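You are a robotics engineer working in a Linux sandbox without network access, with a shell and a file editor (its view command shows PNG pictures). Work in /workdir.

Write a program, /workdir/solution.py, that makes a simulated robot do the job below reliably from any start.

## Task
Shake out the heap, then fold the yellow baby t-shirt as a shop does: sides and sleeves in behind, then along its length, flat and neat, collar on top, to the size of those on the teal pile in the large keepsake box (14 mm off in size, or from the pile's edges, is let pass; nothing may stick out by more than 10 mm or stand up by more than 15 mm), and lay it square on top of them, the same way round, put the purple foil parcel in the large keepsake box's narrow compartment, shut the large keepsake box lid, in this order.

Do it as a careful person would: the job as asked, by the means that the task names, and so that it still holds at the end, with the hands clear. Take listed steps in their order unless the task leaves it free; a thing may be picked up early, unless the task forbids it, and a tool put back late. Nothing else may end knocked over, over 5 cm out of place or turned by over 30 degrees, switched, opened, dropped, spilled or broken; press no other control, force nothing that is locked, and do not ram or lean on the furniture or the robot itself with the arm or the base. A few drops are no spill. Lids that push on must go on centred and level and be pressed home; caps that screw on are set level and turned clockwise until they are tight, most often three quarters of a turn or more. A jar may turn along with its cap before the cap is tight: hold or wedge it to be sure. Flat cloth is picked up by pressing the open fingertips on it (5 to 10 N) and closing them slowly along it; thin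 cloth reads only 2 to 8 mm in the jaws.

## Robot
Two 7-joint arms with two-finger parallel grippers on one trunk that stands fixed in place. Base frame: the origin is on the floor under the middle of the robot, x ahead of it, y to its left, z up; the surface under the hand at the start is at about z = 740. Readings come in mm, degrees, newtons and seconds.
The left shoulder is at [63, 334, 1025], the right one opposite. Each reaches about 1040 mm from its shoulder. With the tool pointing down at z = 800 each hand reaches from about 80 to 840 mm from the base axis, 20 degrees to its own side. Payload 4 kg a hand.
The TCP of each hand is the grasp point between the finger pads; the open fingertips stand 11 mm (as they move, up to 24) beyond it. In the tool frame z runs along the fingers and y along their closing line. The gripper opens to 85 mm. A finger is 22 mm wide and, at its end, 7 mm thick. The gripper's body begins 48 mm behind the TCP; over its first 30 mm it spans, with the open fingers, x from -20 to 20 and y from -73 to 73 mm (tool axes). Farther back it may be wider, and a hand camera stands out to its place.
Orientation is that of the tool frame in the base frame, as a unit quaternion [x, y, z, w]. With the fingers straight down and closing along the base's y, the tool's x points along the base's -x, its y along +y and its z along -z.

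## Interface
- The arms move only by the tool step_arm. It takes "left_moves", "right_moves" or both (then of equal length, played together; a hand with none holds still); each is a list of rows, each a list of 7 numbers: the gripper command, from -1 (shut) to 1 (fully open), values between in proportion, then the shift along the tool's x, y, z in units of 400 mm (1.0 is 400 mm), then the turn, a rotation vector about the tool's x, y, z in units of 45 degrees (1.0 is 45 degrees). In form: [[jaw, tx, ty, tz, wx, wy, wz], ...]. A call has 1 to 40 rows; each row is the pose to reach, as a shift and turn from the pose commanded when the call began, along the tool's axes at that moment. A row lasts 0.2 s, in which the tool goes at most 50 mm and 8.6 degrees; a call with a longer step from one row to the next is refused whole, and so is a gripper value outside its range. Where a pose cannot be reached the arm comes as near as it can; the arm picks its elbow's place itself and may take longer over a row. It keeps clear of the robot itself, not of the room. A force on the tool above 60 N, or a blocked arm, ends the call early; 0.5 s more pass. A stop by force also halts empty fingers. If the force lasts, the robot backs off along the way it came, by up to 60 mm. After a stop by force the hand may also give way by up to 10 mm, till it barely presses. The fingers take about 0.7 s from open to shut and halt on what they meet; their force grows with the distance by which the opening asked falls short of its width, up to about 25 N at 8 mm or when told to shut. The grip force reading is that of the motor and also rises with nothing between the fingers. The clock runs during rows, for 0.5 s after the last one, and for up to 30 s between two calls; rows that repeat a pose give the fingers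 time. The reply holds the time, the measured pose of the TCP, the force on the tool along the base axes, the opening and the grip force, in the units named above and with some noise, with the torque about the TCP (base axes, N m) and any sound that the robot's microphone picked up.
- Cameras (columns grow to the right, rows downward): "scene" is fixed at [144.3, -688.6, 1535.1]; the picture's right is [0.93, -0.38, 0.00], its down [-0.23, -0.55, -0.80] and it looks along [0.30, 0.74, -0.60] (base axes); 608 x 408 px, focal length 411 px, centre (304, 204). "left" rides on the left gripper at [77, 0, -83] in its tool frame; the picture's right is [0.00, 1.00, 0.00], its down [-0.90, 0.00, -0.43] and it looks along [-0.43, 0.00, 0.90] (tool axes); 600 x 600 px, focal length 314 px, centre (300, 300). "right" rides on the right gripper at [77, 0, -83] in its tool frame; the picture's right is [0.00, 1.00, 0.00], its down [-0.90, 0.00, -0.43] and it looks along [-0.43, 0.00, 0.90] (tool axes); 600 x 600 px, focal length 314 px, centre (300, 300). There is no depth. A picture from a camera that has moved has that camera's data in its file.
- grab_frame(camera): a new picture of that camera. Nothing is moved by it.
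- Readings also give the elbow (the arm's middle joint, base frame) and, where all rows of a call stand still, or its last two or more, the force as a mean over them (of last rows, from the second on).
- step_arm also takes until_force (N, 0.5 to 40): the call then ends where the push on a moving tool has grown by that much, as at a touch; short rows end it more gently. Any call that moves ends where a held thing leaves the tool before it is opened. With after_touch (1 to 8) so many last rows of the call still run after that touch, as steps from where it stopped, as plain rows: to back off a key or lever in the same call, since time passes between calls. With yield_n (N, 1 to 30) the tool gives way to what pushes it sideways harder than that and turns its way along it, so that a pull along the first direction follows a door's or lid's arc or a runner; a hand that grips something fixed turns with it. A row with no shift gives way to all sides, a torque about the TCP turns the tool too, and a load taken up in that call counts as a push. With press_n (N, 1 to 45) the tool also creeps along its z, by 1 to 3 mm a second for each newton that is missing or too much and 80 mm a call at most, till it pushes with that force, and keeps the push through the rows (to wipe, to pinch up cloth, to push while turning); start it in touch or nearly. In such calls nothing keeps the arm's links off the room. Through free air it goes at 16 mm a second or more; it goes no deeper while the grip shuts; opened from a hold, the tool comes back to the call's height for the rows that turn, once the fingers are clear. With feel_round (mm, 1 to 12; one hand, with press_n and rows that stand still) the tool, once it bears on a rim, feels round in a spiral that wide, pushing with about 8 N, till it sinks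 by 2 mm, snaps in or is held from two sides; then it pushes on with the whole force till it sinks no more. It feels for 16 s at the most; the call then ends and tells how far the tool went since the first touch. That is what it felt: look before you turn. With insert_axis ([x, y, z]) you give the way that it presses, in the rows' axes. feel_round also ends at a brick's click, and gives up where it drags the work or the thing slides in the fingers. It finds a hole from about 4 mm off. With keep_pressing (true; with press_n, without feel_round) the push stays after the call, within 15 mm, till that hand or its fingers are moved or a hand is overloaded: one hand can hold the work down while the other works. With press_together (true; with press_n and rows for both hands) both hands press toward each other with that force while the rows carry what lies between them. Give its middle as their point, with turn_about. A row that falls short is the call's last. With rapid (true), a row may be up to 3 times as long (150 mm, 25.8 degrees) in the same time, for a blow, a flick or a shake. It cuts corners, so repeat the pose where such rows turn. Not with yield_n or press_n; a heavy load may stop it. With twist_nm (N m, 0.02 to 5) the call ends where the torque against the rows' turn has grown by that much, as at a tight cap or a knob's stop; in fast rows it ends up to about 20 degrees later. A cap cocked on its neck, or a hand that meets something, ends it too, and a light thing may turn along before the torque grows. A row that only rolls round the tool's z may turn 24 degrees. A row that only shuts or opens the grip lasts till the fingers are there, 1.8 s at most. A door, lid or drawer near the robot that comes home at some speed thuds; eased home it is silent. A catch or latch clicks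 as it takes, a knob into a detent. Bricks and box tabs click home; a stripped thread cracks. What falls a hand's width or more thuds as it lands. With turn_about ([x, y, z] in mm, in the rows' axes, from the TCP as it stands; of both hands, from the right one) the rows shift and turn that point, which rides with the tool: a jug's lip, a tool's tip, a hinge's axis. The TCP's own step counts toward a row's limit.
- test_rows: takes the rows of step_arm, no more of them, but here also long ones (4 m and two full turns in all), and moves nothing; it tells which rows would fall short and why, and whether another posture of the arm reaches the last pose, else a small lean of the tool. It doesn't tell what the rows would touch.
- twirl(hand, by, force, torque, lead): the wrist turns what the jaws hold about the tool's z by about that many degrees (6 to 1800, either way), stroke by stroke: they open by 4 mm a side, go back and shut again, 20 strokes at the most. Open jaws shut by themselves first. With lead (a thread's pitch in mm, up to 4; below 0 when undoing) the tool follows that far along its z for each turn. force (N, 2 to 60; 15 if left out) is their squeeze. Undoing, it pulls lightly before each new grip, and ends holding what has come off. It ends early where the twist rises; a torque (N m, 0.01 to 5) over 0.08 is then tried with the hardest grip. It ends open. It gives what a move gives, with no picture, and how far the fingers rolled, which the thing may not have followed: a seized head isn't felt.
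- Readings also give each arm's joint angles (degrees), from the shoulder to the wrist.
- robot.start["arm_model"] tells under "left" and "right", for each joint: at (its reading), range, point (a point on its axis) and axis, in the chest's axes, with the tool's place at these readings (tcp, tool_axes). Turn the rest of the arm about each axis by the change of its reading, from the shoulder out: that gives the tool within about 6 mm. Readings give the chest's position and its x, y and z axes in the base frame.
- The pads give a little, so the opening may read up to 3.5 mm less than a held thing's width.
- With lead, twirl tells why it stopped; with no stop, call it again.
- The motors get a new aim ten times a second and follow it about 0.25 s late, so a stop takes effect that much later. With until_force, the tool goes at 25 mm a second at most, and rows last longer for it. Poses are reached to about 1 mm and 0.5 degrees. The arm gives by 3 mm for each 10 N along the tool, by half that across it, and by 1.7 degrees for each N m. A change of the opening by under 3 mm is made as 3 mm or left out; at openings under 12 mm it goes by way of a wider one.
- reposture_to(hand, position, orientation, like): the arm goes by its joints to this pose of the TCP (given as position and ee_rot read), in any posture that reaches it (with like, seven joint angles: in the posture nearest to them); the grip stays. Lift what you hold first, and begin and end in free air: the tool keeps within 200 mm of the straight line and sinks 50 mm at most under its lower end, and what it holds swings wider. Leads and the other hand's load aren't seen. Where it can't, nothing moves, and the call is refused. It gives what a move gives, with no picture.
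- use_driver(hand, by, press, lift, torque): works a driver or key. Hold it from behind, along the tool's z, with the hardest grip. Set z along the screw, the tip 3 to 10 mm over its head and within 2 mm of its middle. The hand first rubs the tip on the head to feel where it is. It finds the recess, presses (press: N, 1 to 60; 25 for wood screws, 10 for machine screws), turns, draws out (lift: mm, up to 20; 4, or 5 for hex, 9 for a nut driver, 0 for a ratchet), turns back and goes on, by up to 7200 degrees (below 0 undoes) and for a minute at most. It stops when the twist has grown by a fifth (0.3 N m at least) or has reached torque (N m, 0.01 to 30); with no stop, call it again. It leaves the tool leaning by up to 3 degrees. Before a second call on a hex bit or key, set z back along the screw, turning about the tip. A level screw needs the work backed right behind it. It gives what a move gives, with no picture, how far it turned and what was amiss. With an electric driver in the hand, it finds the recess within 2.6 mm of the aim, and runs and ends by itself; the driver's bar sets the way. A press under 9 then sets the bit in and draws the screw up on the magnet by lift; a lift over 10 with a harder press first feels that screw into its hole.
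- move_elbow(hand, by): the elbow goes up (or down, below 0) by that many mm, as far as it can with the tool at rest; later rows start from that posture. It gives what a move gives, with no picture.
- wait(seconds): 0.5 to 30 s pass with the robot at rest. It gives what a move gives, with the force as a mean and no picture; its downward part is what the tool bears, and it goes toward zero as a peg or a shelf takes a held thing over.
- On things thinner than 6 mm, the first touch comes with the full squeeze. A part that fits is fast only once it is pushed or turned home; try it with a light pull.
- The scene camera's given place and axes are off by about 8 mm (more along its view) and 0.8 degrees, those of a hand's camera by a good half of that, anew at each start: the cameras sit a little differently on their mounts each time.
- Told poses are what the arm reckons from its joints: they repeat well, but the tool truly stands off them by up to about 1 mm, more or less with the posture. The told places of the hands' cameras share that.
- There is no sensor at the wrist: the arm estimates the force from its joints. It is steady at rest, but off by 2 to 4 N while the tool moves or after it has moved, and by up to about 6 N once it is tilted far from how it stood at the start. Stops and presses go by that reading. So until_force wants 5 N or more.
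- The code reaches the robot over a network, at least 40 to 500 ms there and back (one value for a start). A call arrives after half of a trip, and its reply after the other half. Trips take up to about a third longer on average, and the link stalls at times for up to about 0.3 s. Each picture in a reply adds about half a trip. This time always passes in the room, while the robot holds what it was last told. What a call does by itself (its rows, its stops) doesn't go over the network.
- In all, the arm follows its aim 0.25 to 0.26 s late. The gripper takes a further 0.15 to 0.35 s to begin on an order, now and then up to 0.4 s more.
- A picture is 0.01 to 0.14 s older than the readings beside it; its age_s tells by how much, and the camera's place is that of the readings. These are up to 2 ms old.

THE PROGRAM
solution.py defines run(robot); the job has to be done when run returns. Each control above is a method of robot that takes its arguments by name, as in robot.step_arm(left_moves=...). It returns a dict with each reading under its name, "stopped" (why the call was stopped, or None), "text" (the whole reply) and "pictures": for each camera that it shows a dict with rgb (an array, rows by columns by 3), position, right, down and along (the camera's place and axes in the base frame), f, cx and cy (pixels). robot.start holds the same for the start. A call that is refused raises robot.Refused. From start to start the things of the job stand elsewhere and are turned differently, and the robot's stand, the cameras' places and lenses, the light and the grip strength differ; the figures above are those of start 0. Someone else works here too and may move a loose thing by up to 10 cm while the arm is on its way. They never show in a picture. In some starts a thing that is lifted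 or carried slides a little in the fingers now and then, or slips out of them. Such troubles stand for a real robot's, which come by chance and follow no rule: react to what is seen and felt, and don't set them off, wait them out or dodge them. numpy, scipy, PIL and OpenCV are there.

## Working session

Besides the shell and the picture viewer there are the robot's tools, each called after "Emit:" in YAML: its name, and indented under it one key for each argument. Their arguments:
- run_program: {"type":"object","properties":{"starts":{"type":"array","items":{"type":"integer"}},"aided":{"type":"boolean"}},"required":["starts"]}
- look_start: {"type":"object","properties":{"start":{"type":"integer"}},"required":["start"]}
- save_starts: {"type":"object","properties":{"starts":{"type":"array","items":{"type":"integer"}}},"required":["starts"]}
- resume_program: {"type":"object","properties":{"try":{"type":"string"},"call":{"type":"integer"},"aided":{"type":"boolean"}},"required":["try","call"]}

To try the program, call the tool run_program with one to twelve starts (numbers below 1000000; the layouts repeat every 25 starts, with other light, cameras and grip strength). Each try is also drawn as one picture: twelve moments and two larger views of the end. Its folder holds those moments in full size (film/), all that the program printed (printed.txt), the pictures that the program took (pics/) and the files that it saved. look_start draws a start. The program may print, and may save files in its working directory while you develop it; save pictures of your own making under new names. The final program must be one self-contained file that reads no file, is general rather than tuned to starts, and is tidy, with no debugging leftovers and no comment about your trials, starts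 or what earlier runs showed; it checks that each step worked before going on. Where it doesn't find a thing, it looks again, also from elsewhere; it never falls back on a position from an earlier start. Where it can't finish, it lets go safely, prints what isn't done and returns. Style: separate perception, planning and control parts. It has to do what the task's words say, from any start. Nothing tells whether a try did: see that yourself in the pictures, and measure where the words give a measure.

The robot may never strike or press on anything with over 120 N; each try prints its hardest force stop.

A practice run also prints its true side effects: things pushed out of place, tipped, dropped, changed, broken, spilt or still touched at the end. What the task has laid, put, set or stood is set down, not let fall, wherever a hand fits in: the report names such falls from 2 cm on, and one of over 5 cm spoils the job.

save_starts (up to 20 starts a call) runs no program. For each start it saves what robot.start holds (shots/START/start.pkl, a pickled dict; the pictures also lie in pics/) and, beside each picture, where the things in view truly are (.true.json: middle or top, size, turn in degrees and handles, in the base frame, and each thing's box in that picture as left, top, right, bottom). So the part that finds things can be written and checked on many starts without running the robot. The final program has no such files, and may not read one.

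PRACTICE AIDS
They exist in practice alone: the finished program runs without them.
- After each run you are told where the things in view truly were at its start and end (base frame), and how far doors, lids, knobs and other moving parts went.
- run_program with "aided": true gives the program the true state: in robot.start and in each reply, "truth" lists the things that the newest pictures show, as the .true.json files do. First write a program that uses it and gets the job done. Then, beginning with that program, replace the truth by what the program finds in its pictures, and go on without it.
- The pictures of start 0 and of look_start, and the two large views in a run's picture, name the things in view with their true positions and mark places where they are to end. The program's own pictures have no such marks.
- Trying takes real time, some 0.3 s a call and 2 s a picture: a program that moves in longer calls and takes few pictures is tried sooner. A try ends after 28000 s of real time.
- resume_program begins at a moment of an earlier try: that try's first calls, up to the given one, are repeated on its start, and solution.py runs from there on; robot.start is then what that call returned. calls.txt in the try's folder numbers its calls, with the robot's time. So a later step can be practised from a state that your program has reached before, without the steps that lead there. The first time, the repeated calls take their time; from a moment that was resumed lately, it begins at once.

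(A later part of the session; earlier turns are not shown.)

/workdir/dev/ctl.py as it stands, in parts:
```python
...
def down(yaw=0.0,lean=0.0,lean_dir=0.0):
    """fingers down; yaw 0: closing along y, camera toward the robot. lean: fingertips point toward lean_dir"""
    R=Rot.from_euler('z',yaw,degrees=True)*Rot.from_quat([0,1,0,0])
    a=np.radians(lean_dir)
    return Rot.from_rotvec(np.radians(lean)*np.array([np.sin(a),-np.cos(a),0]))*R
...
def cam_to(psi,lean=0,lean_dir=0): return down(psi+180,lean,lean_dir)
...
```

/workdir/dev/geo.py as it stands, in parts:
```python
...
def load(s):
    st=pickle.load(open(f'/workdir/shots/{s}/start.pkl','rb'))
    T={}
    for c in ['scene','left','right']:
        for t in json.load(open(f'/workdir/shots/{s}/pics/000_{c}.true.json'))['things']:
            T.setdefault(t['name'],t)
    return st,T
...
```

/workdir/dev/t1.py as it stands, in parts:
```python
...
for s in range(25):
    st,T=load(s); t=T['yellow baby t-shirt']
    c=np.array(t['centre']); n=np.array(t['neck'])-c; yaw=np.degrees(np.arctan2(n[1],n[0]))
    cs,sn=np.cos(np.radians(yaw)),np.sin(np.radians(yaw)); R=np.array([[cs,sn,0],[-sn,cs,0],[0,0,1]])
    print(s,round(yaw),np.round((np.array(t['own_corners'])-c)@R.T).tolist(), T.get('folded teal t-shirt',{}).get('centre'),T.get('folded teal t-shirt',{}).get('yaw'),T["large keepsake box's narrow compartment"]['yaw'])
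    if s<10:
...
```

View /workdir/view/a.png

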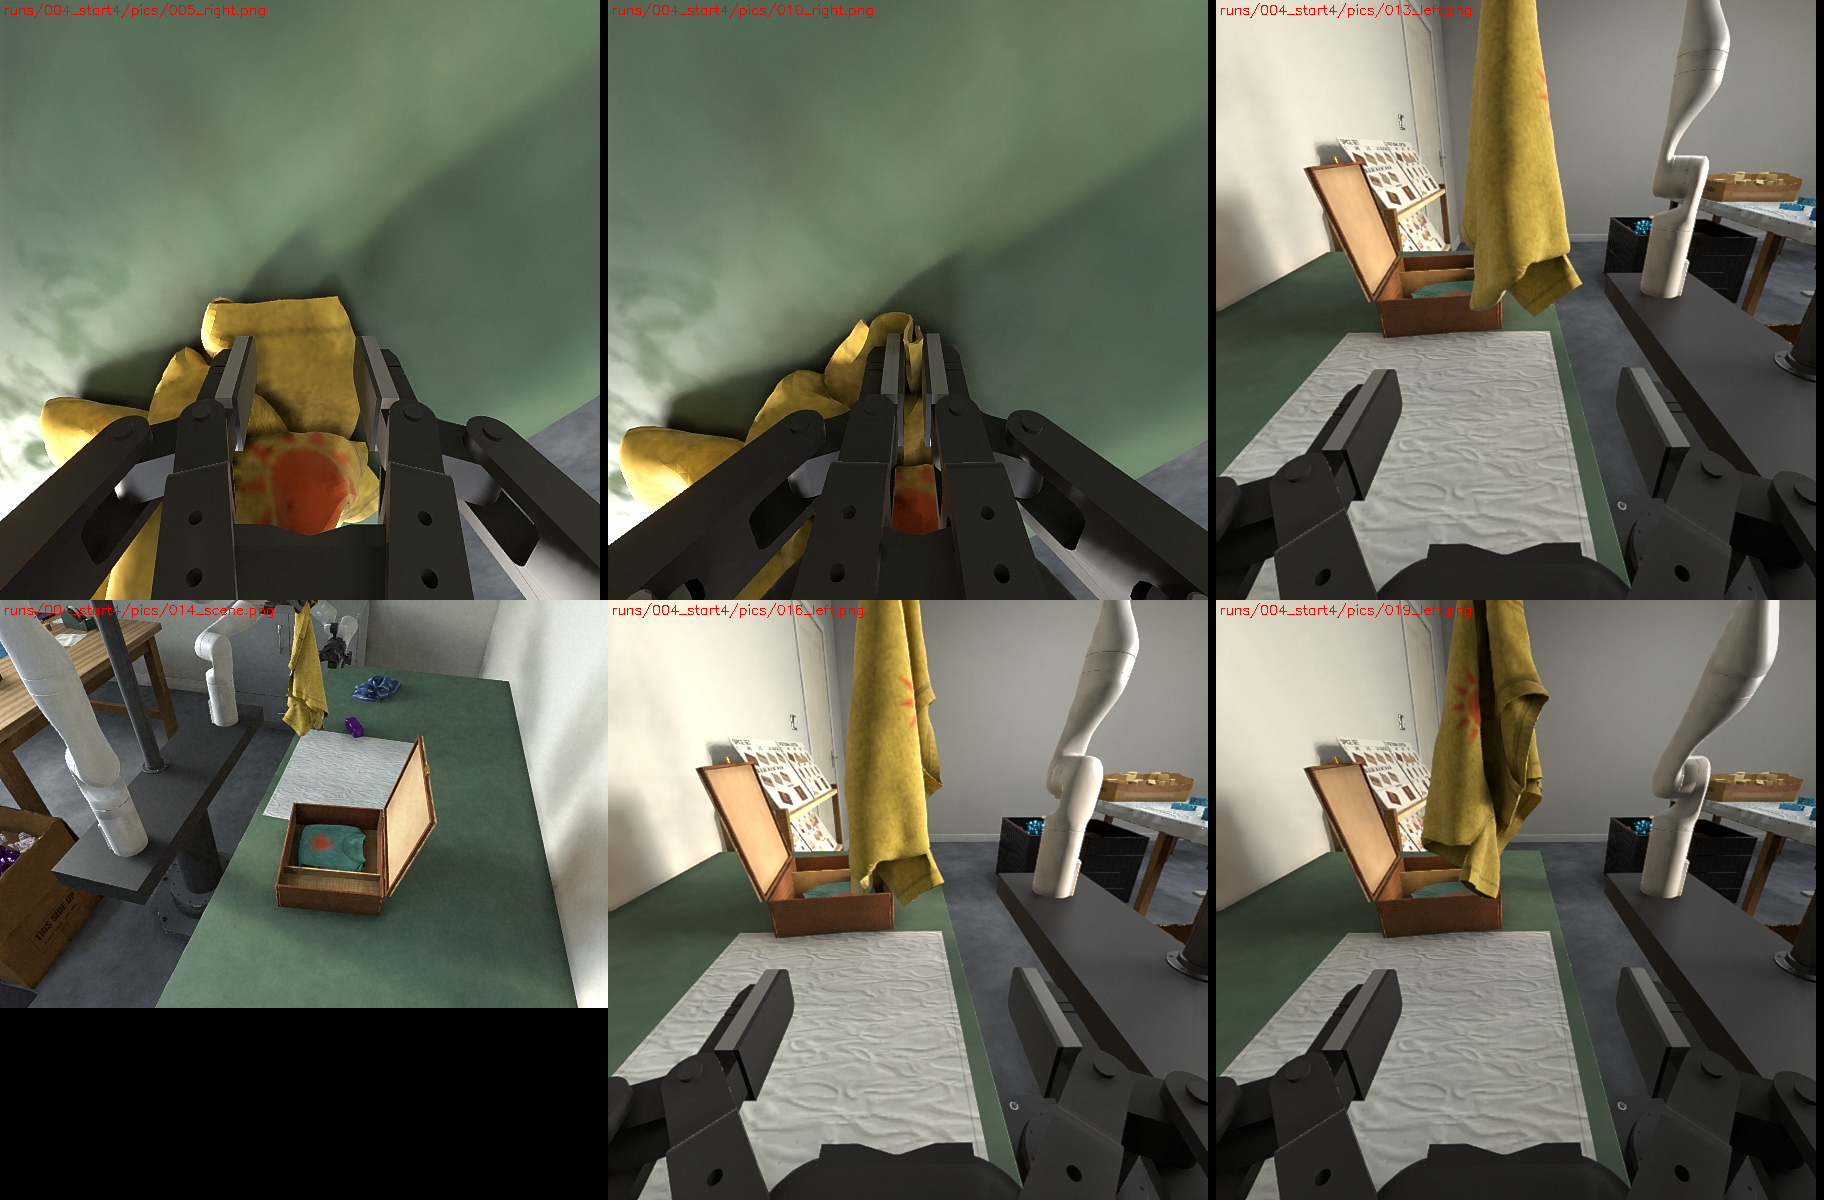

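```bash
cd /workdir; cat > dev/kin.py <<'E'
import numpy as np
from scipy.spatial.transform import Rotation as Rot
def skew(a): return np.array([[0,-a[2],a[1]],[a[2],0,-a[0]],[-a[1],a[0],0]])
def rotvec(R):
    v=np.array([R[2,1]-R[1,2],R[0,2]-R[2,0],R[1,0]-R[0,1]])/2; s=np.linalg.norm(v); c=(np.trace(R)-1)/2
    if c<-0.99: return Rot.from_matrix(R).as_rotvec()
    return v*(np.arctan2(s,c)/s) if s>1e-9 else v
class Kin:
    def __init__(s,start,hand):
        m=start['arm_model'][hand]; C=np.array(start['chest axes'],float).T; o=np.array(start['chest position'],float)
        s.at=np.array(m['at']); s.lo,s.hi=np.array(m['range']).T
        s.pt=np.array(m['point'])@C.T+o; ax=np.array(m['axis'])@C.T; s.ax=ax/np.linalg.norm(ax,axis=1)[:,None]
        s.tcp=C@np.array(m['tcp'])+o; s.R0=Rot.from_matrix(C@np.array(m['tool_axes']).T).as_matrix()
        s.K=[skew(a) for a in s.ax]; s.K2=[k@k for k in s.K]; s.shoulder=s.pt[1]; s.hand=hand
    def fk(s,q):
        d=np.radians(np.asarray(q)-s.at); R=np.eye(3); t=np.zeros(3); P=np.empty((7,3)); A=np.empty((7,3))
        for i in range(7):
            P[i]=R@s.pt[i]+t; A[i]=R@s.ax[i]
            R=R@(np.eye(3)+np.sin(d[i])*s.K[i]+(1-np.cos(d[i]))*s.K2[i]); t=P[i]-R@s.pt[i]
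        return R@s.tcp+t,R@s.R0,P,A
    def ik(s,p,R,q,iters=40,margin=3):
        q=np.array(q,float)
        for it in range(iters):
            p0,R0,P,A=s.fk(q); e=np.r_[(p-p0)/300,rotvec(R@R0.T)]
            n=np.linalg.norm(e)
            if n<5e-4: break
            Jm=np.vstack([np.cross(A,p0-P).T/300,A.T]); e=e*min(1,0.4/n)
            free=np.ones(7)
            for _ in range(3):
                Jf=Jm*free; dq=np.degrees(Jf.T@np.linalg.solve(Jf@Jf.T+1e-3*np.eye(6),e))
                stuck=((q>=s.hi-margin-1e-6)&(dq>0))|((q<=s.lo+margin+1e-6)&(dq<0))
                if not stuck.any(): break
                free[stuck]=0
            q=np.clip(q+dq,s.lo+margin,s.hi-margin)
        return q,n<3e-3
E
cat > dev/t3.py <<'E'
import sys; sys.path.insert(0,'dev')
from geo import *; from kin import *; from ctl import *
np.set_printoptions(precision=1,suppress=True,linewidth=200)
for s in range(25):
    st,T=load(s); print(s,st['left_joint angles'],st['right_joint angles'],np.array(st['arm_model']['right']['axis'])[0],np.array(st['arm_model']['right']['axis'])[6], st['pictures']['left']['f'],st['pictures']['right']['f'],[np.round(Rot.from_quat(st[h+'_ee_rot']).inv().apply(st['pictures'][h]['position']-st[h+'_position'])) for h in HANDS])
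st,T=load(4)
K=Kin(st,'right'); p,R,P,A=K.fk([59.0, -1.9, 37.9, 99.5, -69.0, 48.5, 54.0]); print(p,Rot.from_matrix(R).as_quat().round(3).tolist(),P[3])
K=Kin(st,'left'); p,R,P,A=K.fk([-70.5, 71.8, -56.9, 91.8, -25.6, 81.6, 122.2]); print(p,Rot.from_matrix(R).as_quat().round(3).tolist(),P[3])
# min-norm replay of the left path
q=np.array(st['left_joint angles']); p=np.array(st['left_position']); R=Rot.from_quat(st['left_ee_rot'])
for p1,R1 in [([400,420,1150],cam_to(-180,0)),([420,420,1120],cam_to(-150,30,-90)),([450,400,1050],cam_to(-120,60,-90)),([450,350,1000],cam_to(-90,90,-90))]:
    w=(R.inv()*R1).as_rotvec()
    for u in np.linspace(0,1,20):
        q,ok=K.ik(p+(np.array(p1)-p)*u,(R*Rot.from_rotvec(w*u)).as_matrix(),q)
    p,R=np.array(p1),R1; print(q,ok,K.fk(q)[2][3])
st,T=load(0); K=Kin(st,'right')
q=np.array(st['right_joint angles']); p=np.array(st['right_position']); R=Rot.from_quat(st['right_ee_rot'])
for p1,R1 in [([511,-338,1000],down(0,25,0)),([551,-338,930],down(0)),([531,-378,930],down(-70)),([597,-291,930],down(0)),([597,-291,764],down(0))]:
    w=(R.inv()*R1).as_rotvec()
    for u in np.linspace(0,1,20):
        q,ok=K.ik(p+(np.array(p1)-p)*u,(R*Rot.from_rotvec(w*u)).as_matrix(),q,margin=0)
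    p,R=np.array(p1),R1; print(q,ok,K.fk(q)[2][3])
E
python3 dev/t3.py
```

```text
0 [34.9, 8.9, -2.1, 72.5, 0.3, 98.5, 143.2] [28.0, 2.8, -3.6, 79.4, 0.2, 97.8, 148.4] [0. 0. 1.] [ 0. -0.  1.] 314.0 314.0 [array([ 77.,  -0., -84.]), array([ 76.,   0., -83.])]
1 [41.5, 37.3, -3.3, 28.8, 2.2, 114.0, 136.7] [-72.3, 17.8, -103.9, 83.1, 17.6, 100.7, 151.1] [0. 0. 1.] [-0. -0.  1.] 314.0 314.0 [array([ 77.,  -1., -84.]), array([ 77.,   1., -83.])]
2 [32.5, 27.8, -6.7, 41.5, 3.3, 110.9, 142.7] [-124.6, -18.6, -83.7, 78.9, -19.0, 102.5, -143.0] [0. 0. 1.] [-0.  0.  1.] 314.0 314.0 [array([ 77.,   0., -84.]), array([ 74.,  -1., -77.])]
3 [34.0, 11.6, -6.1, 69.3, 1.2, 99.2, 140.3] [106.3, -30.3, 57.5, 88.2, 26.4, 107.3, 135.8] [0. 0. 1.] [ 0. -0.  1.] 314.0 314.0 [array([ 77.,  -0., -84.]), array([ 76.,   0., -83.])]
4 [40.5, 37.5, -7.7, 28.4, 5.1, 114.1, 135.5] [80.2, -16.0, 55.9, 84.0, 13.6, 104.8, 158.2] [0. 0. 1.] [ 0. -0.  1.] 314.0 314.0 [array([ 77.,   0., -84.]), array([ 76.,  -0., -83.])]
5 [37.1, 30.8, -3.5, 40.5, 1.9, 108.7, 140.4] [89.7, -20.9, 55.4, 76.8, 18.7, 114.2, 151.7] [0. 0. 1.] [ 0. -0.  1.] 314.0 314.0 [array([ 76.,  -0., -84.]), array([ 78.,   1., -83.])]
6 [43.8, 22.0, -1.0, 42.7, 0.4, 115.2, 135.4] [-93.1, -20.0, -63.0, 85.6, -18.3, 103.2, -152.8] [0. 0. 1.] [ 0. -0.  1.] 314.0 314.0 [array([ 77.,   0., -84.]), array([ 76.,  -1., -83.])]
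7 [30.5, 26.0, -9.0, 48.7, 4.1, 105.5, 142.4] [94.3, -12.2, 53.3, 79.4, 10.2, 107.6, 141.5] [0. 0. 1.] [-0. -0.  1.] 314.0 314.0 [array([ 77.,  -0., -84.]), array([ 76.,   1., -83.])]
8 [39.0, 37.4, -12.1, 29.3, 8.0, 113.8, 134.6] [67.6, 15.8, 111.0, 78.7, -15.5, 106.5, -140.4] [0. 0. 1.] [ 0. -0.  1.] 314.0 314.0 [array([ 78.,   0., -84.]), array([ 76.,  -0., -83.])]
9 [35.9, 29.0, -3.3, 43.5, 1.7, 107.5, 141.7] [-55.2, 19.3, -93.7, 79.3, 19.7, 101.3, 145.3] [0. 0. 1.] [-0. -0.  1.] 314.0 314.0 [array([ 78.,   0., -84.]), array([ 77.,  -1., -83.])]
10 [41.4, 14.5, 1.5, 60.5, -0.4, 105.0, 139.9] [26.7, 1.3, -1.1, 67.5, 0.0, 111.3, 152.0] [0. 0. 1.] [0. 0. 1.] 314.0 314.0 [array([ 75.,   0., -81.]), array([ 77.,   0., -83.])]
11 [46.1, 23.7, -0.3, 43.1, 0.1, 113.0, 133.6] [-72.2, -16.0, -36.8, 82.5, -10.1, 110.1, -147.1] [0. 0. 1.] [-0.  0.  1.] 314.0 314.0 [array([ 78.,  -0., -84.]), array([ 76.,  -0., -83.])]
12 [35.5, 13.6, -6.6, 66.6, 1.6, 99.9, 138.4] [-72.5, 20.7, -107.9, 83.9, 20.1, 101.8, 147.9] [0. 0. 1.] [-0. -0.  1.] 314.0 314.0 [array([ 77.,   0., -84.]), array([ 76.,  -1., -83.])]
13 [39.3, 19.0, -6.0, 49.8, 2.1, 111.4, 135.8] [0.3, -0.9, 15.9, 79.3, 0.2, 101.5, -164.4] [0. 0. 1.] [-0. -0.  1.] 314.0 314.0 [array([ 77.,   0., -84.]), array([ 76.,   0., -83.])]
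14 [41.5, 37.6, -4.1, 28.2, 2.7, 114.2, 136.3] [69.2, 16.0, 108.4, 83.4, -15.4, 101.2, -143.2] [0. 0. 1.] [-0.  0.  1.] 314.0 314.0 [array([ 77.,   0., -84.]), array([ 77.,  -1., -83.])]
15 [45.0, 23.9, -0.4, 38.5, 0.1, 117.4, 134.7] [108.4, -22.0, 68.7, 84.9, 21.3, 102.6, 143.5] [0. 0. 1.] [-0.  0.  1.] 314.0 314.0 [array([ 77.,   0., -84.]), array([ 76.,  -1., -83.])]
16 [70.1, 9.7, 96.5, 81.7, -9.7, 99.2, -155.2] [45.0, 21.3, 2.9, 42.5, -1.2, 116.1, 137.2] [0. 0. 1.] [-0. -0.  1.] 314.0 314.0 [array([ 77.,  -0., -84.]), array([ 76.,   0., -83.])]
17 [54.4, 28.3, 6.6, 44.6, -3.3, 107.3, 130.5] [-40.9, -3.2, -17.6, 85.1, -1.0, 97.9, -156.7] [0. 0. 1.] [-0.  0.  1.] 314.0 314.0 [array([ 76.,   0., -84.]), array([ 78.,   0., -83.])]
18 [42.5, 20.7, -0.9, 43.6, 0.3, 115.7, 136.8] [62.9, 17.4, 96.3, 79.4, -17.7, 101.9, -150.0] [0. 0. 1.] [-0.  0.  1.] 314.0 314.0 [array([ 77.,   0., -84.]), array([ 77.,  -1., -83.])]
19 [39.3, 11.8, 1.5, 63.0, -0.3, 105.2, 142.2] [100.4, -11.8, 74.9, 77.2, 11.9, 105.6, 157.4] [0. 0. 1.] [-0.  0.  1.] 314.0 314.0 [array([ 77.,   1., -84.]), array([ 77.,  -1., -83.])]
20 [48.5, 18.9, 9.8, 50.3, -3.4, 111.0, 139.6] [89.2, -22.8, 53.3, 79.8, 19.7, 113.0, 149.8] [0. 0. 1.] [-0.  0.  1.] 314.0 314.0 [array([ 77.,  -0., -84.]), array([ 77.,   1., -83.])]
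21 [31.7, 26.1, -6.8, 48.5, 3.1, 105.5, 142.9] [118.2, -24.4, 70.5, 77.2, 24.6, 109.7, 139.2] [0. 0. 1.] [-0.  0.  1.] 314.0 314.0 [array([ 76.,  -1., -84.]), array([ 77.,   1., -83.])]
22 [46.9, 26.1, -0.4, 36.1, 0.0, 117.4, 132.9] [70.4, 13.3, 108.1, 78.7, -13.0, 105.0, -145.2] [0. 0. 1.] [-0.  0.  1.] 314.0 314.0 [array([ 77.,   1., -84.]), array([ 77.,  -1., -83.])]
23 [41.2, 32.9, 3.0, 36.6, -1.6, 110.5, 140.8] [97.7, -12.2, 72.3, 78.9, 12.0, 104.5, 157.4] [0. 0. 1.] [-0. -0.  1.] 314.0 314.0 [array([ 77.,   0., -84.]), array([ 76.,  -1., -83.])]
24 [33.2, 11.7, -7.3, 69.1, 1.5, 99.4, 140.0] [95.8, -12.0, 54.7, 79.8, 10.2, 107.0, 141.3] [0. 0. 1.] [-0. -0.  1.] 314.0 314.0 [array([ 76.,  -0., -84.]), array([ 78.,   0., -83.])]
[ 448.1   50.1 1295.6] [0.767, 0.288, 0.373, -0.435] [  60.5 -342.1 1445.2]
[ 450.   349.6 1000.1] [0.5, -0.5, 0.499, 0.5] [ 184.5  707.9 1161.1]
[-72.6  20.8 -83.6  80.4  20.8  96.8 171.9] True [  92.   470.  1420.2]
[-75.7  33.8 -74.6  78.5   2.5  93.5 153.6] True [ 106.4  554.  1377.8]
[-72.8  51.9 -63.4  83.6 -12.7  86.2 136.7] True [ 147.8  645.7 1288.5]
[-69.7  70.5 -54.5  91.8 -27.4  82.6 124.2] True [ 189.1  703.  1170. ]
[-24.7   8.4 -26.  113.4   6.7  34.2 175. ] True [ 110.9 -360.  1441.4]
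[-15.   32.6 -22.2  87.   13.2  63.1 169.9] True [ 275.4 -393.5 1380.6]
[ -9.1  28.6  -4.6  91.1   2.5  60.4 113.7] True [ 257.6 -366.8 1394.4]
[ -8.   38.4 -21.7  76.3  14.4  68.  165.2] True [ 316.2 -371.9 1355.9]
[ -6.1  51.1 -17.7  86.   19.2  45.9 161.2] True [ 383.7 -370.3 1290.6]
```

```bash
cd /workdir; cat > dev/ctl.py <<'E'
import numpy as np, time, json, pickle, os, re
from scipy.spatial.transform import Rotation as Rot
from kin import Kin
np.set_printoptions(precision=1,suppress=True,linewidth=200)
HANDS=('left','right'); TIP=24.0
def wrap(a): return (a+180)%360-180
def hdir(a): return np.array([np.cos(np.radians(a)),np.sin(np.radians(a)),0.])
def azim(v): return np.degrees(np.arctan2(v[1],v[0]))
def P(p,psi,lean=0.,ld=0.): return np.r_[p,psi,lean*hdir(ld)[:2]].astype(float)
def rot(x): return Rot.from_rotvec([x[5],-x[4],0],degrees=True)*Rot.from_euler('z',x[3]+180,degrees=True)*Rot.from_quat([0,1,0,0])
def tcp(x): return x[:3]-TIP*rot(x).apply([0,0,1])
def up(x,dz): return x+np.array([0,0,dz,0,0,0])
def at(x,p): return np.r_[p,x[3:]]
def J(mm): return float(np.clip(mm/42.5-1,-1,1))
def ext(w): return 24-13*(w/85)**2.6
def startno(): return int(re.search(r'start(\d+)',os.getcwd()).group(1))
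class Arms:
    def __init__(s,robot):
        s.r=robot; s.last=robot.start; s.t0=time.time()
        st=robot.start if 'arm_model' in robot.start else pickle.load(open('/workdir/shots/0/start.pkl','rb'))
        s.K={h:Kin(st,h) for h in HANDS}
        s.w={h:(s.last[h+'_gripper_width'] if s.last[h+'_grip_force']<1.5 else 0.) for h in HANDS}
        s.x={}; s.sync()
    def q(s,h): return np.array(s.last[h+'_joint angles'])
    def measured(s,h):
        R=Rot.from_quat(s.last[h+'_ee_rot']); z=R.apply([0,0,1]); p=np.array(s.last[h+'_position'])+TIP*z
        lean=np.degrees(np.arccos(np.clip(-z[2],-1,1))); x=P(p,0,lean,azim(z))
        x[3]=azim((Rot.from_rotvec([x[5],-x[4],0],degrees=True).inv()*R).apply([1,0,0]))
        phi=s.phi(h,x); g=phi+s.q(h)[6]*(1 if h=='right' else -1)
        x[3]=g+wrap(x[3]-g); return x
    def phi(s,h,x): return azim(x[:3]-333*rot(x).apply([0,0,1])-s.K[h].shoulder)
    def unwrap(s,h,x):
        x=np.array(x,float); phi=s.phi(h,x); x[3]=phi+wrap(x[3]-phi); return x
    def sync(s,hands=HANDS):
        for h in hands: s.x[h]=s.measured(h)
    def solve(s,h,x):
        sg=1 if h=='right' else -1; phi=s.phi(h,x)
        return s.K[h].ik(tcp(x),rot(x).as_matrix(),[sg*phi,35,0,70,0,70,sg*wrap(x[3]-phi)])
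    def track(s,h,xs,q=None):
        q=s.q(h) if q is None else q
        for i,x in enumerate(xs):
            q,ok=s.K[h].ik(tcp(x),rot(x).as_matrix(),q,iters=12,margin=0.5)
            if not ok: return q,i
        return q,None
    def row(s,h,x,w):
        R0=rot(s.x[h]); d=R0.inv().apply(tcp(x)-tcp(s.x[h]))/400; r=(R0.inv()*rot(x)).as_rotvec(degrees=True)/45
        return [J(w)]+[float(v) for v in d]+[float(v) for v in r]
    def play(s,paths,**kw):
        n=max(len(v) for v in paths.values())
        paths={h:list(v)+[v[-1]]*(n-len(v)) for h,v in paths.items()}
        for h,v in paths.items():
            q,bad=s.track(h,[x for x,_ in v])
            if bad is not None: print('   !! model: row',bad,'of',n,h,'unreachable',q,v[bad][0])
        for i in range(0,n,40):
            a={h+'_moves':[s.row(h,*x) for x in v[i:i+40]] for h,v in paths.items()}
            t=time.time(); s.last=s.r.step_arm(**a,**kw)
            short=[l for l in s.last['text'].split('\n') if 'reach' in l or 'sound' in l or 'short' in l or 'left the' in l]
            for h,v in paths.items(): s.x[h],s.w[h]=v[i:i+40][-1]
            s.log('step %d %s real %.0f'%(min(40,n-i),kw or '',time.time()-t),paths.keys())
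            if short: print('   !!',short)
            if s.last['stopped'] or any('reach' in l for l in short):
                s.sync(paths.keys()); break
        return s.last
    def log(s,m,hands=HANDS):
        L=s.last
        print('[%.1f|%.0f] %s'%(L['t'],time.time()-s.t0,m),'STOP '+str(L['stopped']) if L['stopped'] else '',*['%s%s e%s F%s w%.1f g%.1f'%(h[0],s.measured(h),(s.measured(h)-s.x[h])[:3],L[h+'_ft_force'],L[h+'_gripper_width'],L[h+'_grip_force']) for h in hands],flush=True)
    @staticmethod
    def count(a,b,speed,rspeed):
        ang=np.hypot(abs(b[3]-a[3]),np.linalg.norm(b[4:]-a[4:]))
        return int(max(1,np.ceil((np.linalg.norm(b[:3]-a[:3])+0.4*np.linalg.norm(b[4:]-a[4:]))/speed),np.ceil(ang*1.04/rspeed)))
    def rows(s,ways,speed=40,rspeed=7.5,w=None,hold=0):
        K=len(next(iter(ways.values()))); cur={h:s.x[h] for h in ways}; out={h:[] for h in ways}
        for k in range(K):
            n=max(s.count(cur[h],ways[h][k],speed,rspeed) for h in ways)
            for h in ways:
                ww=s.w[h] if w is None else (w.get(h,s.w[h]) if isinstance(w,dict) else w)
                out[h]+=[(cur[h]+(ways[h][k]-cur[h])*(i+1)/n,ww) for i in range(n)]; cur[h]=ways[h][k]
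        return {h:v+[v[-1]]*hold for h,v in out.items()}
    def go(s,ways,speed=40,rspeed=7.5,w=None,hold=0,**kw): return s.play(s.rows(ways,speed,rspeed,w,hold),**kw)
    def repost(s,h,x):
        x=s.unwrap(h,x); q,ok=s.solve(h,x); t=time.time()
        s.last=s.r.reposture_to(hand=h,position=tcp(x).tolist(),orientation=rot(x).as_quat().tolist(),like=q.tolist())
        s.x[h]=x; s.log('reposture real %.0f'%(time.time()-t),[h]); print('     ',q,ok,s.q(h))
    def travel(s,ways,w=None,**kw):
        ways={h:[s.unwrap(h,x) for x in v] for h,v in ways.items()}
        for h in ways:
            q,bad=s.track(h,[x for x,_ in s.rows({h:ways[h]})[h]])
            if bad is not None:
                k=max(0,len(ways[h])-2); s.repost(h,ways[h][k]); ways[h]=[ways[h][k]]*(k+1)+ways[h][k+1:]
        return s.go(ways,w=w,**kw)
    def pic(s,cam):
        s.lastpic=s.r.grab_frame(camera=cam); return s.lastpic['pictures'][cam]
    def truth(s,name,r=None):
        for t in (r or s.last).get('truth',[]):
            if t['name']==name: return t
    def shirt(s,cam):
        s.pic(cam); t=s.truth('yellow baby t-shirt',s.lastpic)
        print('      shirt',t and {k:t[k] for k in t if k not in('name','box')}); return t
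    def pinch(s,goals,w=40,press=2.5,steps=(28,16,0),slide=None):
        """goals: pose with z = surface; hands stand above"""
        def low(x,ww,extra=0):
            lean=np.radians(np.linalg.norm(x[4:])); z=rot(x).apply([0,0,1])
            return at(x,x[:3]+z*(24-ext(ww))+[0,0,11*np.sin(lean)-press+extra])
        r=s.rows({h:[low(x,w,25)] for h,x in goals.items()},w=w)
        for h,x in goals.items():
            r[h]+=[(low(x,w,e),w) for e in (14,7,3,0,0)]
            for ww in steps:
                sl=np.zeros(6)
                if slide: sl[:3]=slide[h]*(w-ww)/w
                r[h].append((low(x,ww)+sl,ww))
            r[h].append(r[h][-1])
        return s.play(r)
E
cat > solution.py <<'E'
import sys,os; sys.path.insert(0,'/workdir/dev')
from ctl import *
def run(robot):
    A=Arms(robot); V=startno()//25
    EDGE,YC=345,100
    t=A.truth('yellow baby t-shirt'); c=np.array(t['centre']); hy=azim(np.array(t['neck'])-c)
    u,v=hdir(hy),hdir(hy+90)
    g=c+u*2+v*92; g[2]=741
    psi=hy+20-90
    A.repost('right',P([g[0]-80,g[1],1080],psi))
    A.repost('left',P([450,330,1080],-90))
    A.travel({'right':[P([g[0],g[1],900],psi)],'left':[P([450,300,1000],-90,45,-90)]},w={'right':40})
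    A.pinch({'right':P(g,psi)},w=40)
    A.pic('right')
    H=P([470,40,1290],90,55,70)
    A.go({'right':[P([g[0]-20,g[1],900],psi),P([450,g[1]+30,1200],psi+80,30,-10),P([430,-250,1290],30,55,40),H],
          'left':[A.x['left'],P([470,300,1000],-90,60,-90),P([470,280,980],-90,80,-90),P([470,260,940],-90,90,-90)]},speed=48,hold=5)
    t=A.shirt('left'); A.pic('scene'); t=A.shirt('left')
    o=np.array(t['own_corners']); tip=o[2]+[0,0,18]
    depth=[18,28,10][V%3]
    G=P(tip+[0,-depth,0],-90,90,-90)
    A.go({'left':[at(G,G[:3]+[0,90,0])]},w=60); A.shirt('left')
    A.go({'left':[G]},speed=25); A.shirt('left')
    A.play({'left':[(G,0)]*2}); A.shirt('left')
    D=np.linalg.norm(A.x['left'][:3]-A.x['right'][:3]); print('D',D)
    D+=[0,-15][V//3%2]
    x0=EDGE+40
    L=P([x0,YC+D/2,1150],-90,20,-90); R=P([x0,YC-D/2,1150],90,20,90)
    mid={h:(A.x[h]+X)/2 for h,X in (('left',L),('right',R))}
    A.go({'left':[mid['left'],L],'right':[mid['right'],R]},hold=2)
    A.shirt('scene'); A.shirt('left')
    sh=[(0,0,-60),(0,0,40),(0,0,-60),(0,0,40),(0,0,-60),(0,0,0),(0,0,0)] if V%2 else [(50,0,0),(50,0,0),(-50,0,0),(50,0,0),(-50,0,0),(50,0,0),(0,0,0),(0,0,0)]
    A.play({h:[(at(X,X[:3]+d),0) for d in sh] for h,X in (('left',L),('right',R))},rapid=True)
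    A.shirt('scene')
    if V<6: way=[(EDGE-40,1100),(EDGE-40,980),(EDGE+60,860),(EDGE+200,800),(EDGE+340,765),(EDGE+350,750)]
    else: way=[(EDGE-10,1100),(EDGE+10,1030),(EDGE+270,790),(EDGE+340,765),(EDGE+350,750)]
    A.go({'left':[P([x,YC+D/2,z],-90,20,-90) for x,z in way],'right':[P([x,YC-D/2,z],90,25,60) for x,z in way]},speed=35)
    A.shirt('scene')
    A.play({h:[(A.x[h],45)] for h in HANDS})
    A.go({h:[up(A.x[h],60)] for h in HANDS})
    A.travel({'left':[P([600,YC+100,1100],-90),P([EDGE+190,YC,1120],0,0,0)+[0,0,0,0,20,0]],'right':[P([500,-150,1100],90),P([400,-350,1100],90)]},w=85)
    A.shirt('left'); A.shirt('scene')
E
```

```text
(no output)
```

Emit:
run_program:
  starts: [4,29,54,79,104,129,154,179,204,229,254,279]
  aided: true

```text
start 4: the program ran to its end; ended at 68 s after 28 calls; force stops 0; side effects: none; picture: runs/005_start4/film.png
truly, at the start (base frame, mm): yellow baby t-shirt middle [523.0, -605.0, 772.0], its own corners (two of the hem, then the upper outer ends) [[495.0, -545.0, 742.0], [504.0, -586.0, 742.0], [462.0, -677.0, 745.0], [620.0, -582.0, 741.0]], the middle of its top edge [556.0, -690.0, 749.0], 25% lying open; purple foil parcel middle [555.0, 375.0, 758.0], turned 124.0 degrees; large keepsake box's narrow compartment top [626.0, -361.0, 782.0], turned -82.0 degrees; large keepsake box lid middle [766.0, -239.0, 942.0], turned to 102.0 degrees (shut 0.0, open 102.0)
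truly, at the end (base frame, mm): yellow baby t-shirt middle [605.0, 95.0, 747.0], its own corners (two of the hem, then the upper outer ends) [[467.0, -49.0, 742.0], [444.0, 211.0, 746.0], [685.0, 285.0, 752.0], [688.0, -65.0, 744.0]], the middle of its top edge [589.0, 110.0, 756.0], 70% lying open; purple foil parcel middle [555.0, 375.0, 758.0], turned 124.0 degrees; large keepsake box's narrow compartment top [629.0, -353.0, 782.0], turned -86.0 degrees; large keepsake box lid middle [778.0, -241.0, 942.0], turned to 102.0 degrees (shut 0.0, open 102.0); large keepsake box middle [622.0, -252.0, 782.0], turned -86.0 degrees; folded teal t-shirt middle [617.0, -220.0, 774.0], turned -86.0 degrees
truly, parts that move: large keepsake box lid turns from 0 (shut) to 102 (open) degrees: 102 at the start, 102 to 102 on the way, 102 at the end
orners': [[383.0, -23.0, 915.0], [395.0, 215.0, 909.0], [384.0, 283.0, 1157.0], [384.0, -64.0, 1145.0]], 'lies_open': 0.3, 'neck': [315.0, 105.0, 1075.0]}
[51.4|383] step 8 {'rapid': True} real 45  l[ 384.7  262.3 1149.8  -90.1   -0.2  -19.9] e[-0.3  0.2 -0.2] F[-0.4, -0.3, -2.7] w2.4 g23.1 r[ 384.3  -61.9 1150.1   89.9    0.    20. ] e[-0.7  0.2  0.1] F[0.6, -0.2, 0.0] w3.6 g22.9
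      shirt {'centre': [386.0, 96.0, 1059.0], 'corners': [[382.0, 282.0, 1151.0], [383.0, -85.0, 1157.0], [385.0, -82.0, 1162.0], [388.0, 289.0, 1157.0]], 'top_z': 1171.0, 'own_corners': [[396.0, -29.0, 914.0], [411.0, 211.0, 907.0], [384.0, 284.0, 1157.0], [384.0, -64.0, 1145.0]], 'lies_open': 0.28, 'neck': [320.0, 110.0, 1072.0]}
[57.4|466] step 23  real 77  l[695.6 262.1 750.5 -90.1  -0.2 -19.9] e[0.6 0.  0.5] F[0.8, 0.4, -1.4] w2.4 g22.6 r[694.9 -60.9 755.3  89.7  13.5  21.4] e[-0.1  1.2  5.3] F[-4.7, -0.3, 10.1] w3.6 g23.1
      shirt {'centre': [607.0, 95.0, 748.0], 'corners': [[444.0, 211.0, 746.0], [467.0, -49.0, 742.0], [693.0, -82.0, 754.0], [695.0, 290.0, 759.0]], 'top_z': 777.0, 'own_corners': [[467.0, -49.0, 742.0], [444.0, 211.0, 746.0], [694.0, 283.0, 757.0], [695.0, -62.0, 750.0]], 'lies_open': 0.7, 'neck': [594.0, 111.0, 762.0]}
[59.9|494] step 1  real 22  l[694.7 261.9 749.9 -90.1  -0.2 -19.9] e[-0.3 -0.2 -0.1] F[0.7, 0.2, -1.6] w45.1 g0.0 r[694.9 -60.2 753.6  89.4  13.9  21.1] e[-0.1  1.9  3.6] F[0.4, 0.6, -1.1] w44.4 g0.1
[61.1|500] step 2  real 6  l[694.7 262.3 810.  -90.1  -0.2 -19.9] e[-0.3  0.2  0. ] F[-0.2, 0.2, -3.8] w45.1 g0.0 r[694.9 -61.9 810.1  89.9  12.4  21.6] e[-0.1  0.3  0.1] F[0.9, -0.6, 0.2] w44.9 g0.1
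[66.6|507] step 23  real 7  l[ 535.2  100.8 1120.6    0.2   20.     0.2] e[0.2 0.8 0.6] F[-1.1, -1.1, -2.3] w85.2 g0.1 r[ 399.9 -350.5 1100.4   89.9    0.     0.2] e[-0.1 -0.5  0.4] F[1.7, 2.6, 2.6] w84.7 g0.0
      shirt {'centre': [605.0, 95.0, 747.0], 'corners': [[444.0, 211.0, 746.0], [467.0, -49.0, 742.0], [696.0, -82.0, 747.0], [684.0, 293.0, 752.0]], 'top_z': 777.0, 'own_corners': [[467.0, -49.0, 742.0], [444.0, 211.0, 746.0], [685.0, 285.0, 752.0], [688.0, -65.0, 744.0]], 'lies_open': 0.7, 'neck': [589.0, 110.0, 756.0]}
      shirt {'centre': [605.0, 95.0, 747.0], 'corners': [[444.0, 211.0, 746.0], [467.0, -49.0, 742.0], [696.0, -82.0, 747.0], [684.0, 293.0, 752.0]], 'top_z': 777.0, 'own_corners': [[467.0, -49.0, 742.0], [444.0, 211.0, 746.0], [685.0, 285.0, 752.0], [688.0, -65.0, 744.0]], 'lies_open': 0.7, 'neck': [589.0, 110.0, 756.0]}

start 29: the program ran to its end; ended at 64 s after 28 calls; force stops 0; side effects: none; picture: runs/005_start29/film.png
truly, at the start (base frame, mm): yellow baby t-shirt middle [523.0, -605.0, 772.0], its own corners (two of the hem, then the upper outer ends) [[495.0, -545.0, 742.0], [504.0, -586.0, 742.0], [462.0, -677.0, 745.0], [620.0, -582.0, 741.0]], the middle of its top edge [556.0, -690.0, 749.0], 25% lying open; purple foil parcel middle [555.0, 375.0, 758.0], turned 124.0 degrees; large keepsake box's narrow compartment top [626.0, -361.0, 782.0], turned -82.0 degrees; large keepsake box lid middle [766.0, -239.0, 942.0], turned to 102.0 degrees (shut 0.0, open 102.0)
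truly, at the end (base frame, mm): yellow baby t-shirt middle [607.0, 100.0, 747.0], its own corners (two of the hem, then the upper outer ends) [[464.0, -38.0, 742.0], [450.0, 223.0, 747.0], [697.0, 281.0, 746.0], [686.0, -67.0, 748.0]], the middle of its top edge [586.0, 108.0, 751.0], 68% lying open; purple foil parcel middle [555.0, 375.0, 758.0], turned 124.0 degrees; large keepsake box's narrow compartment top [626.0, -366.0, 782.0], turned -84.0 degrees; large keepsake box lid middle [772.0, -249.0, 942.0], turned to 102.0 degrees (shut 0.0, open 102.0); large keepsake box middle [616.0, -265.0, 782.0], turned -84.0 degrees; folded teal t-shirt middle [610.0, -233.0, 774.0], turned -84.0 degrees; folded teal t-shirt middle [616.0, -229.0, 754.0], turned -85.0 degrees
truly, parts that move: large keepsake box lid turns from 0 (shut) to 102 (open) degrees: 102 at the start, 102 to 102 on the way, 102 at the end
rners': [[389.0, -22.0, 915.0], [393.0, 222.0, 916.0], [385.0, 281.0, 1158.0], [385.0, -62.0, 1154.0]], 'lies_open': 0.3, 'neck': [313.0, 105.0, 1081.0]}
[47.7|447] step 7 {'rapid': True} real 34  l[ 384.9  260.1 1149.9  -90.1   -0.1  -20.1] e[-0.1 -0.4 -0.1] F[0.3, -0.2, -0.4] w2.5 g28.9 r[ 384.4  -60.6 1150.    90.1   -0.2   20.2] e[-0.6 -0.1 -0. ] F[0.2, 1.6, -0.1] w3.5 g29.2
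      shirt {'centre': [388.0, 99.0, 1063.0], 'corners': [[383.0, 289.0, 1158.0], [382.0, -83.0, 1156.0], [385.0, -80.0, 1160.0], [389.0, 288.0, 1145.0]], 'top_z': 1178.0, 'own_corners': [[387.0, -22.0, 914.0], [393.0, 222.0, 914.0], [384.0, 281.0, 1157.0], [384.0, -62.0, 1153.0]], 'lies_open': 0.3, 'neck': [312.0, 106.0, 1078.0]}
[53.8|504] step 23  real 53  l[695.6 260.9 750.2 -90.1  -0.1 -20.1] e[0.6 0.4 0.2] F[0.9, 0.8, -1.5] w2.5 g29.0 r[694.1 -59.1 749.7  90.2  12.5  21.3] e[-0.9  1.4 -0.3] F[-0.5, 4.2, -0.4] w3.5 g29.2
      shirt {'centre': [609.0, 100.0, 748.0], 'corners': [[450.0, 223.0, 747.0], [464.0, -38.0, 742.0], [690.0, -82.0, 755.0], [693.0, 290.0, 751.0]], 'top_z': 781.0, 'own_corners': [[464.0, -38.0, 742.0], [450.0, 223.0, 747.0], [695.0, 281.0, 758.0], [693.0, -60.0, 753.0]], 'lies_open': 0.68, 'neck': [590.0, 109.0, 755.0]}
[56.0|519] step 1  real 11  l[695.3 261.  750.3 -90.1  -0.1 -20.1] e[0.3 0.5 0.3] F[1.2, 0.8, -1.2] w44.8 g0.1 r[694.3 -59.2 749.2  90.2  12.4  21.6] e[-0.7  1.3 -0.8] F[0.7, 3.8, -1.3] w45.2 g0.0
[57.2|525] step 2  real 6  l[695.3 260.4 810.1 -90.1  -0.1 -20.1] e[ 0.3 -0.1  0.1] F[0.1, 0.6, -0.8] w44.8 g0.2 r[694.8 -60.4 809.8  90.   12.6  21.7] e[-0.2  0.1 -0.2] F[-0.9, 1.7, -2.2] w45.2 g0.1
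[62.6|532] step 23  real 7  l[ 535.   100.3 1120.6    0.1   20.    -0.2] e[0.  0.3 0.6] F[-0.4, -1.1, 0.0] w84.8 g0.0 r[ 399.4 -350.3 1099.9   89.8   -0.1    0.2] e[-0.6 -0.3 -0.1] F[-0.8, 1.8, -1.1] w85.2 g0.0
      shirt {'centre': [607.0, 100.0, 747.0], 'corners': [[450.0, 223.0, 747.0], [464.0, -38.0, 742.0], [690.0, -86.0, 751.0], [698.0, 290.0, 744.0]], 'top_z': 778.0, 'own_corners': [[464.0, -38.0, 742.0], [450.0, 223.0, 747.0], [697.0, 281.0, 746.0], [686.0, -67.0, 748.0]], 'lies_open': 0.68, 'neck': [586.0, 108.0, 751.0]}
      shirt {'centre': [607.0, 100.0, 747.0], 'corners': [[450.0, 223.0, 747.0], [464.0, -38.0, 742.0], [690.0, -86.0, 751.0], [698.0, 290.0, 744.0]], 'top_z': 778.0, 'own_corners': [[464.0, -38.0, 742.0], [450.0, 223.0, 747.0], [697.0, 281.0, 746.0], [686.0, -67.0, 748.0]], 'lies_open': 0.68, 'neck': [586.0, 108.0, 751.0]}

start 54: the program ran to its end; ended at 56 s after 28 calls; force stops 0; side effects: none; picture: runs/005_start54/film.png
truly, at the start (base frame, mm): yellow baby t-shirt middle [523.0, -605.0, 772.0], its own corners (two of the hem, then the upper outer ends) [[495.0, -545.0, 742.0], [504.0, -586.0, 742.0], [462.0, -677.0, 745.0], [620.0, -582.0, 741.0]], the middle of its top edge [556.0, -690.0, 749.0], 25% lying open; purple foil parcel middle [555.0, 375.0, 758.0], turned 124.0 degrees; large keepsake box's narrow compartment top [626.0, -361.0, 782.0], turned -82.0 degrees; large keepsake box lid middle [766.0, -239.0, 942.0], turned to 102.0 degrees (shut 0.0, open 102.0)
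truly, at the end (base frame, mm): yellow baby t-shirt middle [518.0, -39.0, 750.0], its own corners (two of the hem, then the upper outer ends) [[497.0, 39.0, 745.0], [368.0, -143.0, 766.0], [356.0, -19.0, 754.0], [693.0, -61.0, 752.0]], the middle of its top edge [532.0, 10.0, 748.0], 43% lying open; purple foil parcel middle [555.0, 375.0, 758.0], turned 124.0 degrees; large keepsake box's narrow compartment top [629.0, -353.0, 782.0], turned -86.0 degrees; large keepsake box lid middle [778.0, -241.0, 942.0], turned to 102.0 degrees (shut 0.0, open 102.0); large keepsake box middle [622.0, -251.0, 782.0], turned -86.0 degrees; folded teal t-shirt middle [616.0, -220.0, 774.0], turned -86.0 degrees; folded teal t-shirt middle [623.0, -217.0, 754.0], turned -86.0 degrees
truly, parts that move: large keepsake box lid turns from 0 (shut) to 102 (open) degrees: 102 at the start, 102 to 102 on the way, 102 at the end
 'top_z': 1169.0, 'own_corners': [[319.0, -1.0, 929.0], [416.0, -75.0, 787.0], [391.0, -10.0, 797.0], [385.0, -64.0, 1154.0]], 'lies_open': 0.15, 'neck': [337.0, -6.0, 989.0]}
[40.6|392] step 8 {'rapid': True} real 33  l[ 384.3  261.4 1150.3  -90.    -0.2  -20.2] e[-0.7 -0.3  0.3] F[0.2, 0.7, 0.2] w0.0 g25.5 r[ 384.1  -61.4 1150.3   90.1   -0.    19.9] e[-0.9  0.3  0.3] F[-0.1, 1.6, 0.3] w3.2 g34.0
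      shirt {'centre': [365.0, -46.0, 967.0], 'corners': [[280.0, -73.0, 880.0], [335.0, -106.0, 796.0], [419.0, -59.0, 848.0], [351.0, 26.0, 934.0]], 'top_z': 1170.0, 'own_corners': [[341.0, 23.0, 933.0], [332.0, -97.0, 793.0], [337.0, -38.0, 800.0], [384.0, -64.0, 1155.0]], 'lies_open': 0.14, 'neck': [352.0, -5.0, 984.0]}
[46.2|460] step 23  real 65  l[695.2 261.3 751.4 -90.2  -0.2 -20.2] e[ 0.2 -0.4  1.4] F[0.9, 1.4, 2.0] w0.0 g24.6 r[695.3 -60.1 752.3  90.   13.3  21.2] e[0.3 1.6 2.3] F[-4.7, 3.0, 6.8] w3.2 g33.9
      shirt {'centre': [519.0, -39.0, 751.0], 'corners': [[372.0, 27.0, 745.0], [369.0, -152.0, 762.0], [693.0, -81.0, 751.0], [692.0, -27.0, 756.0]], 'top_z': 774.0, 'own_corners': [[498.0, 39.0, 745.0], [368.0, -143.0, 767.0], [356.0, -19.0, 754.0], [694.0, -62.0, 757.0]], 'lies_open': 0.42, 'neck': [533.0, 9.0, 749.0]}
[49.2|488] step 1  real 25  l[695.1 261.6 750.4 -90.   -0.2 -20.2] e[ 0.1 -0.1  0.4] F[0.4, 1.3, 1.2] w44.8 g0.0 r[695.4 -59.7 751.7  89.8  14.   21.1] e[0.4 2.  1.7] F[-2.6, 2.0, -1.0] w45.2 g0.0
[50.2|495] step 2  real 8  l[695.1 262.  810.1 -90.   -0.1 -20.1] e[0.1 0.3 0.1] F[1.0, 0.5, 0.4] w44.8 g0.0 r[694.4 -61.7 810.2  90.1  12.5  21.6] e[-0.6 -0.   0.2] F[-1.0, 1.6, -0.9] w45.6 g0.0
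[55.5|502] step 23  real 6  l[ 535.1  100.  1120.6    0.3   20.     0.1] e[0.1 0.  0.6] F[1.2, 2.6, 0.4] w84.7 g0.1 r[ 400.1 -350.7 1100.1   89.8    0.1    0.2] e[ 0.1 -0.7  0.1] F[-0.7, 0.7, 0.2] w85.1 g0.0
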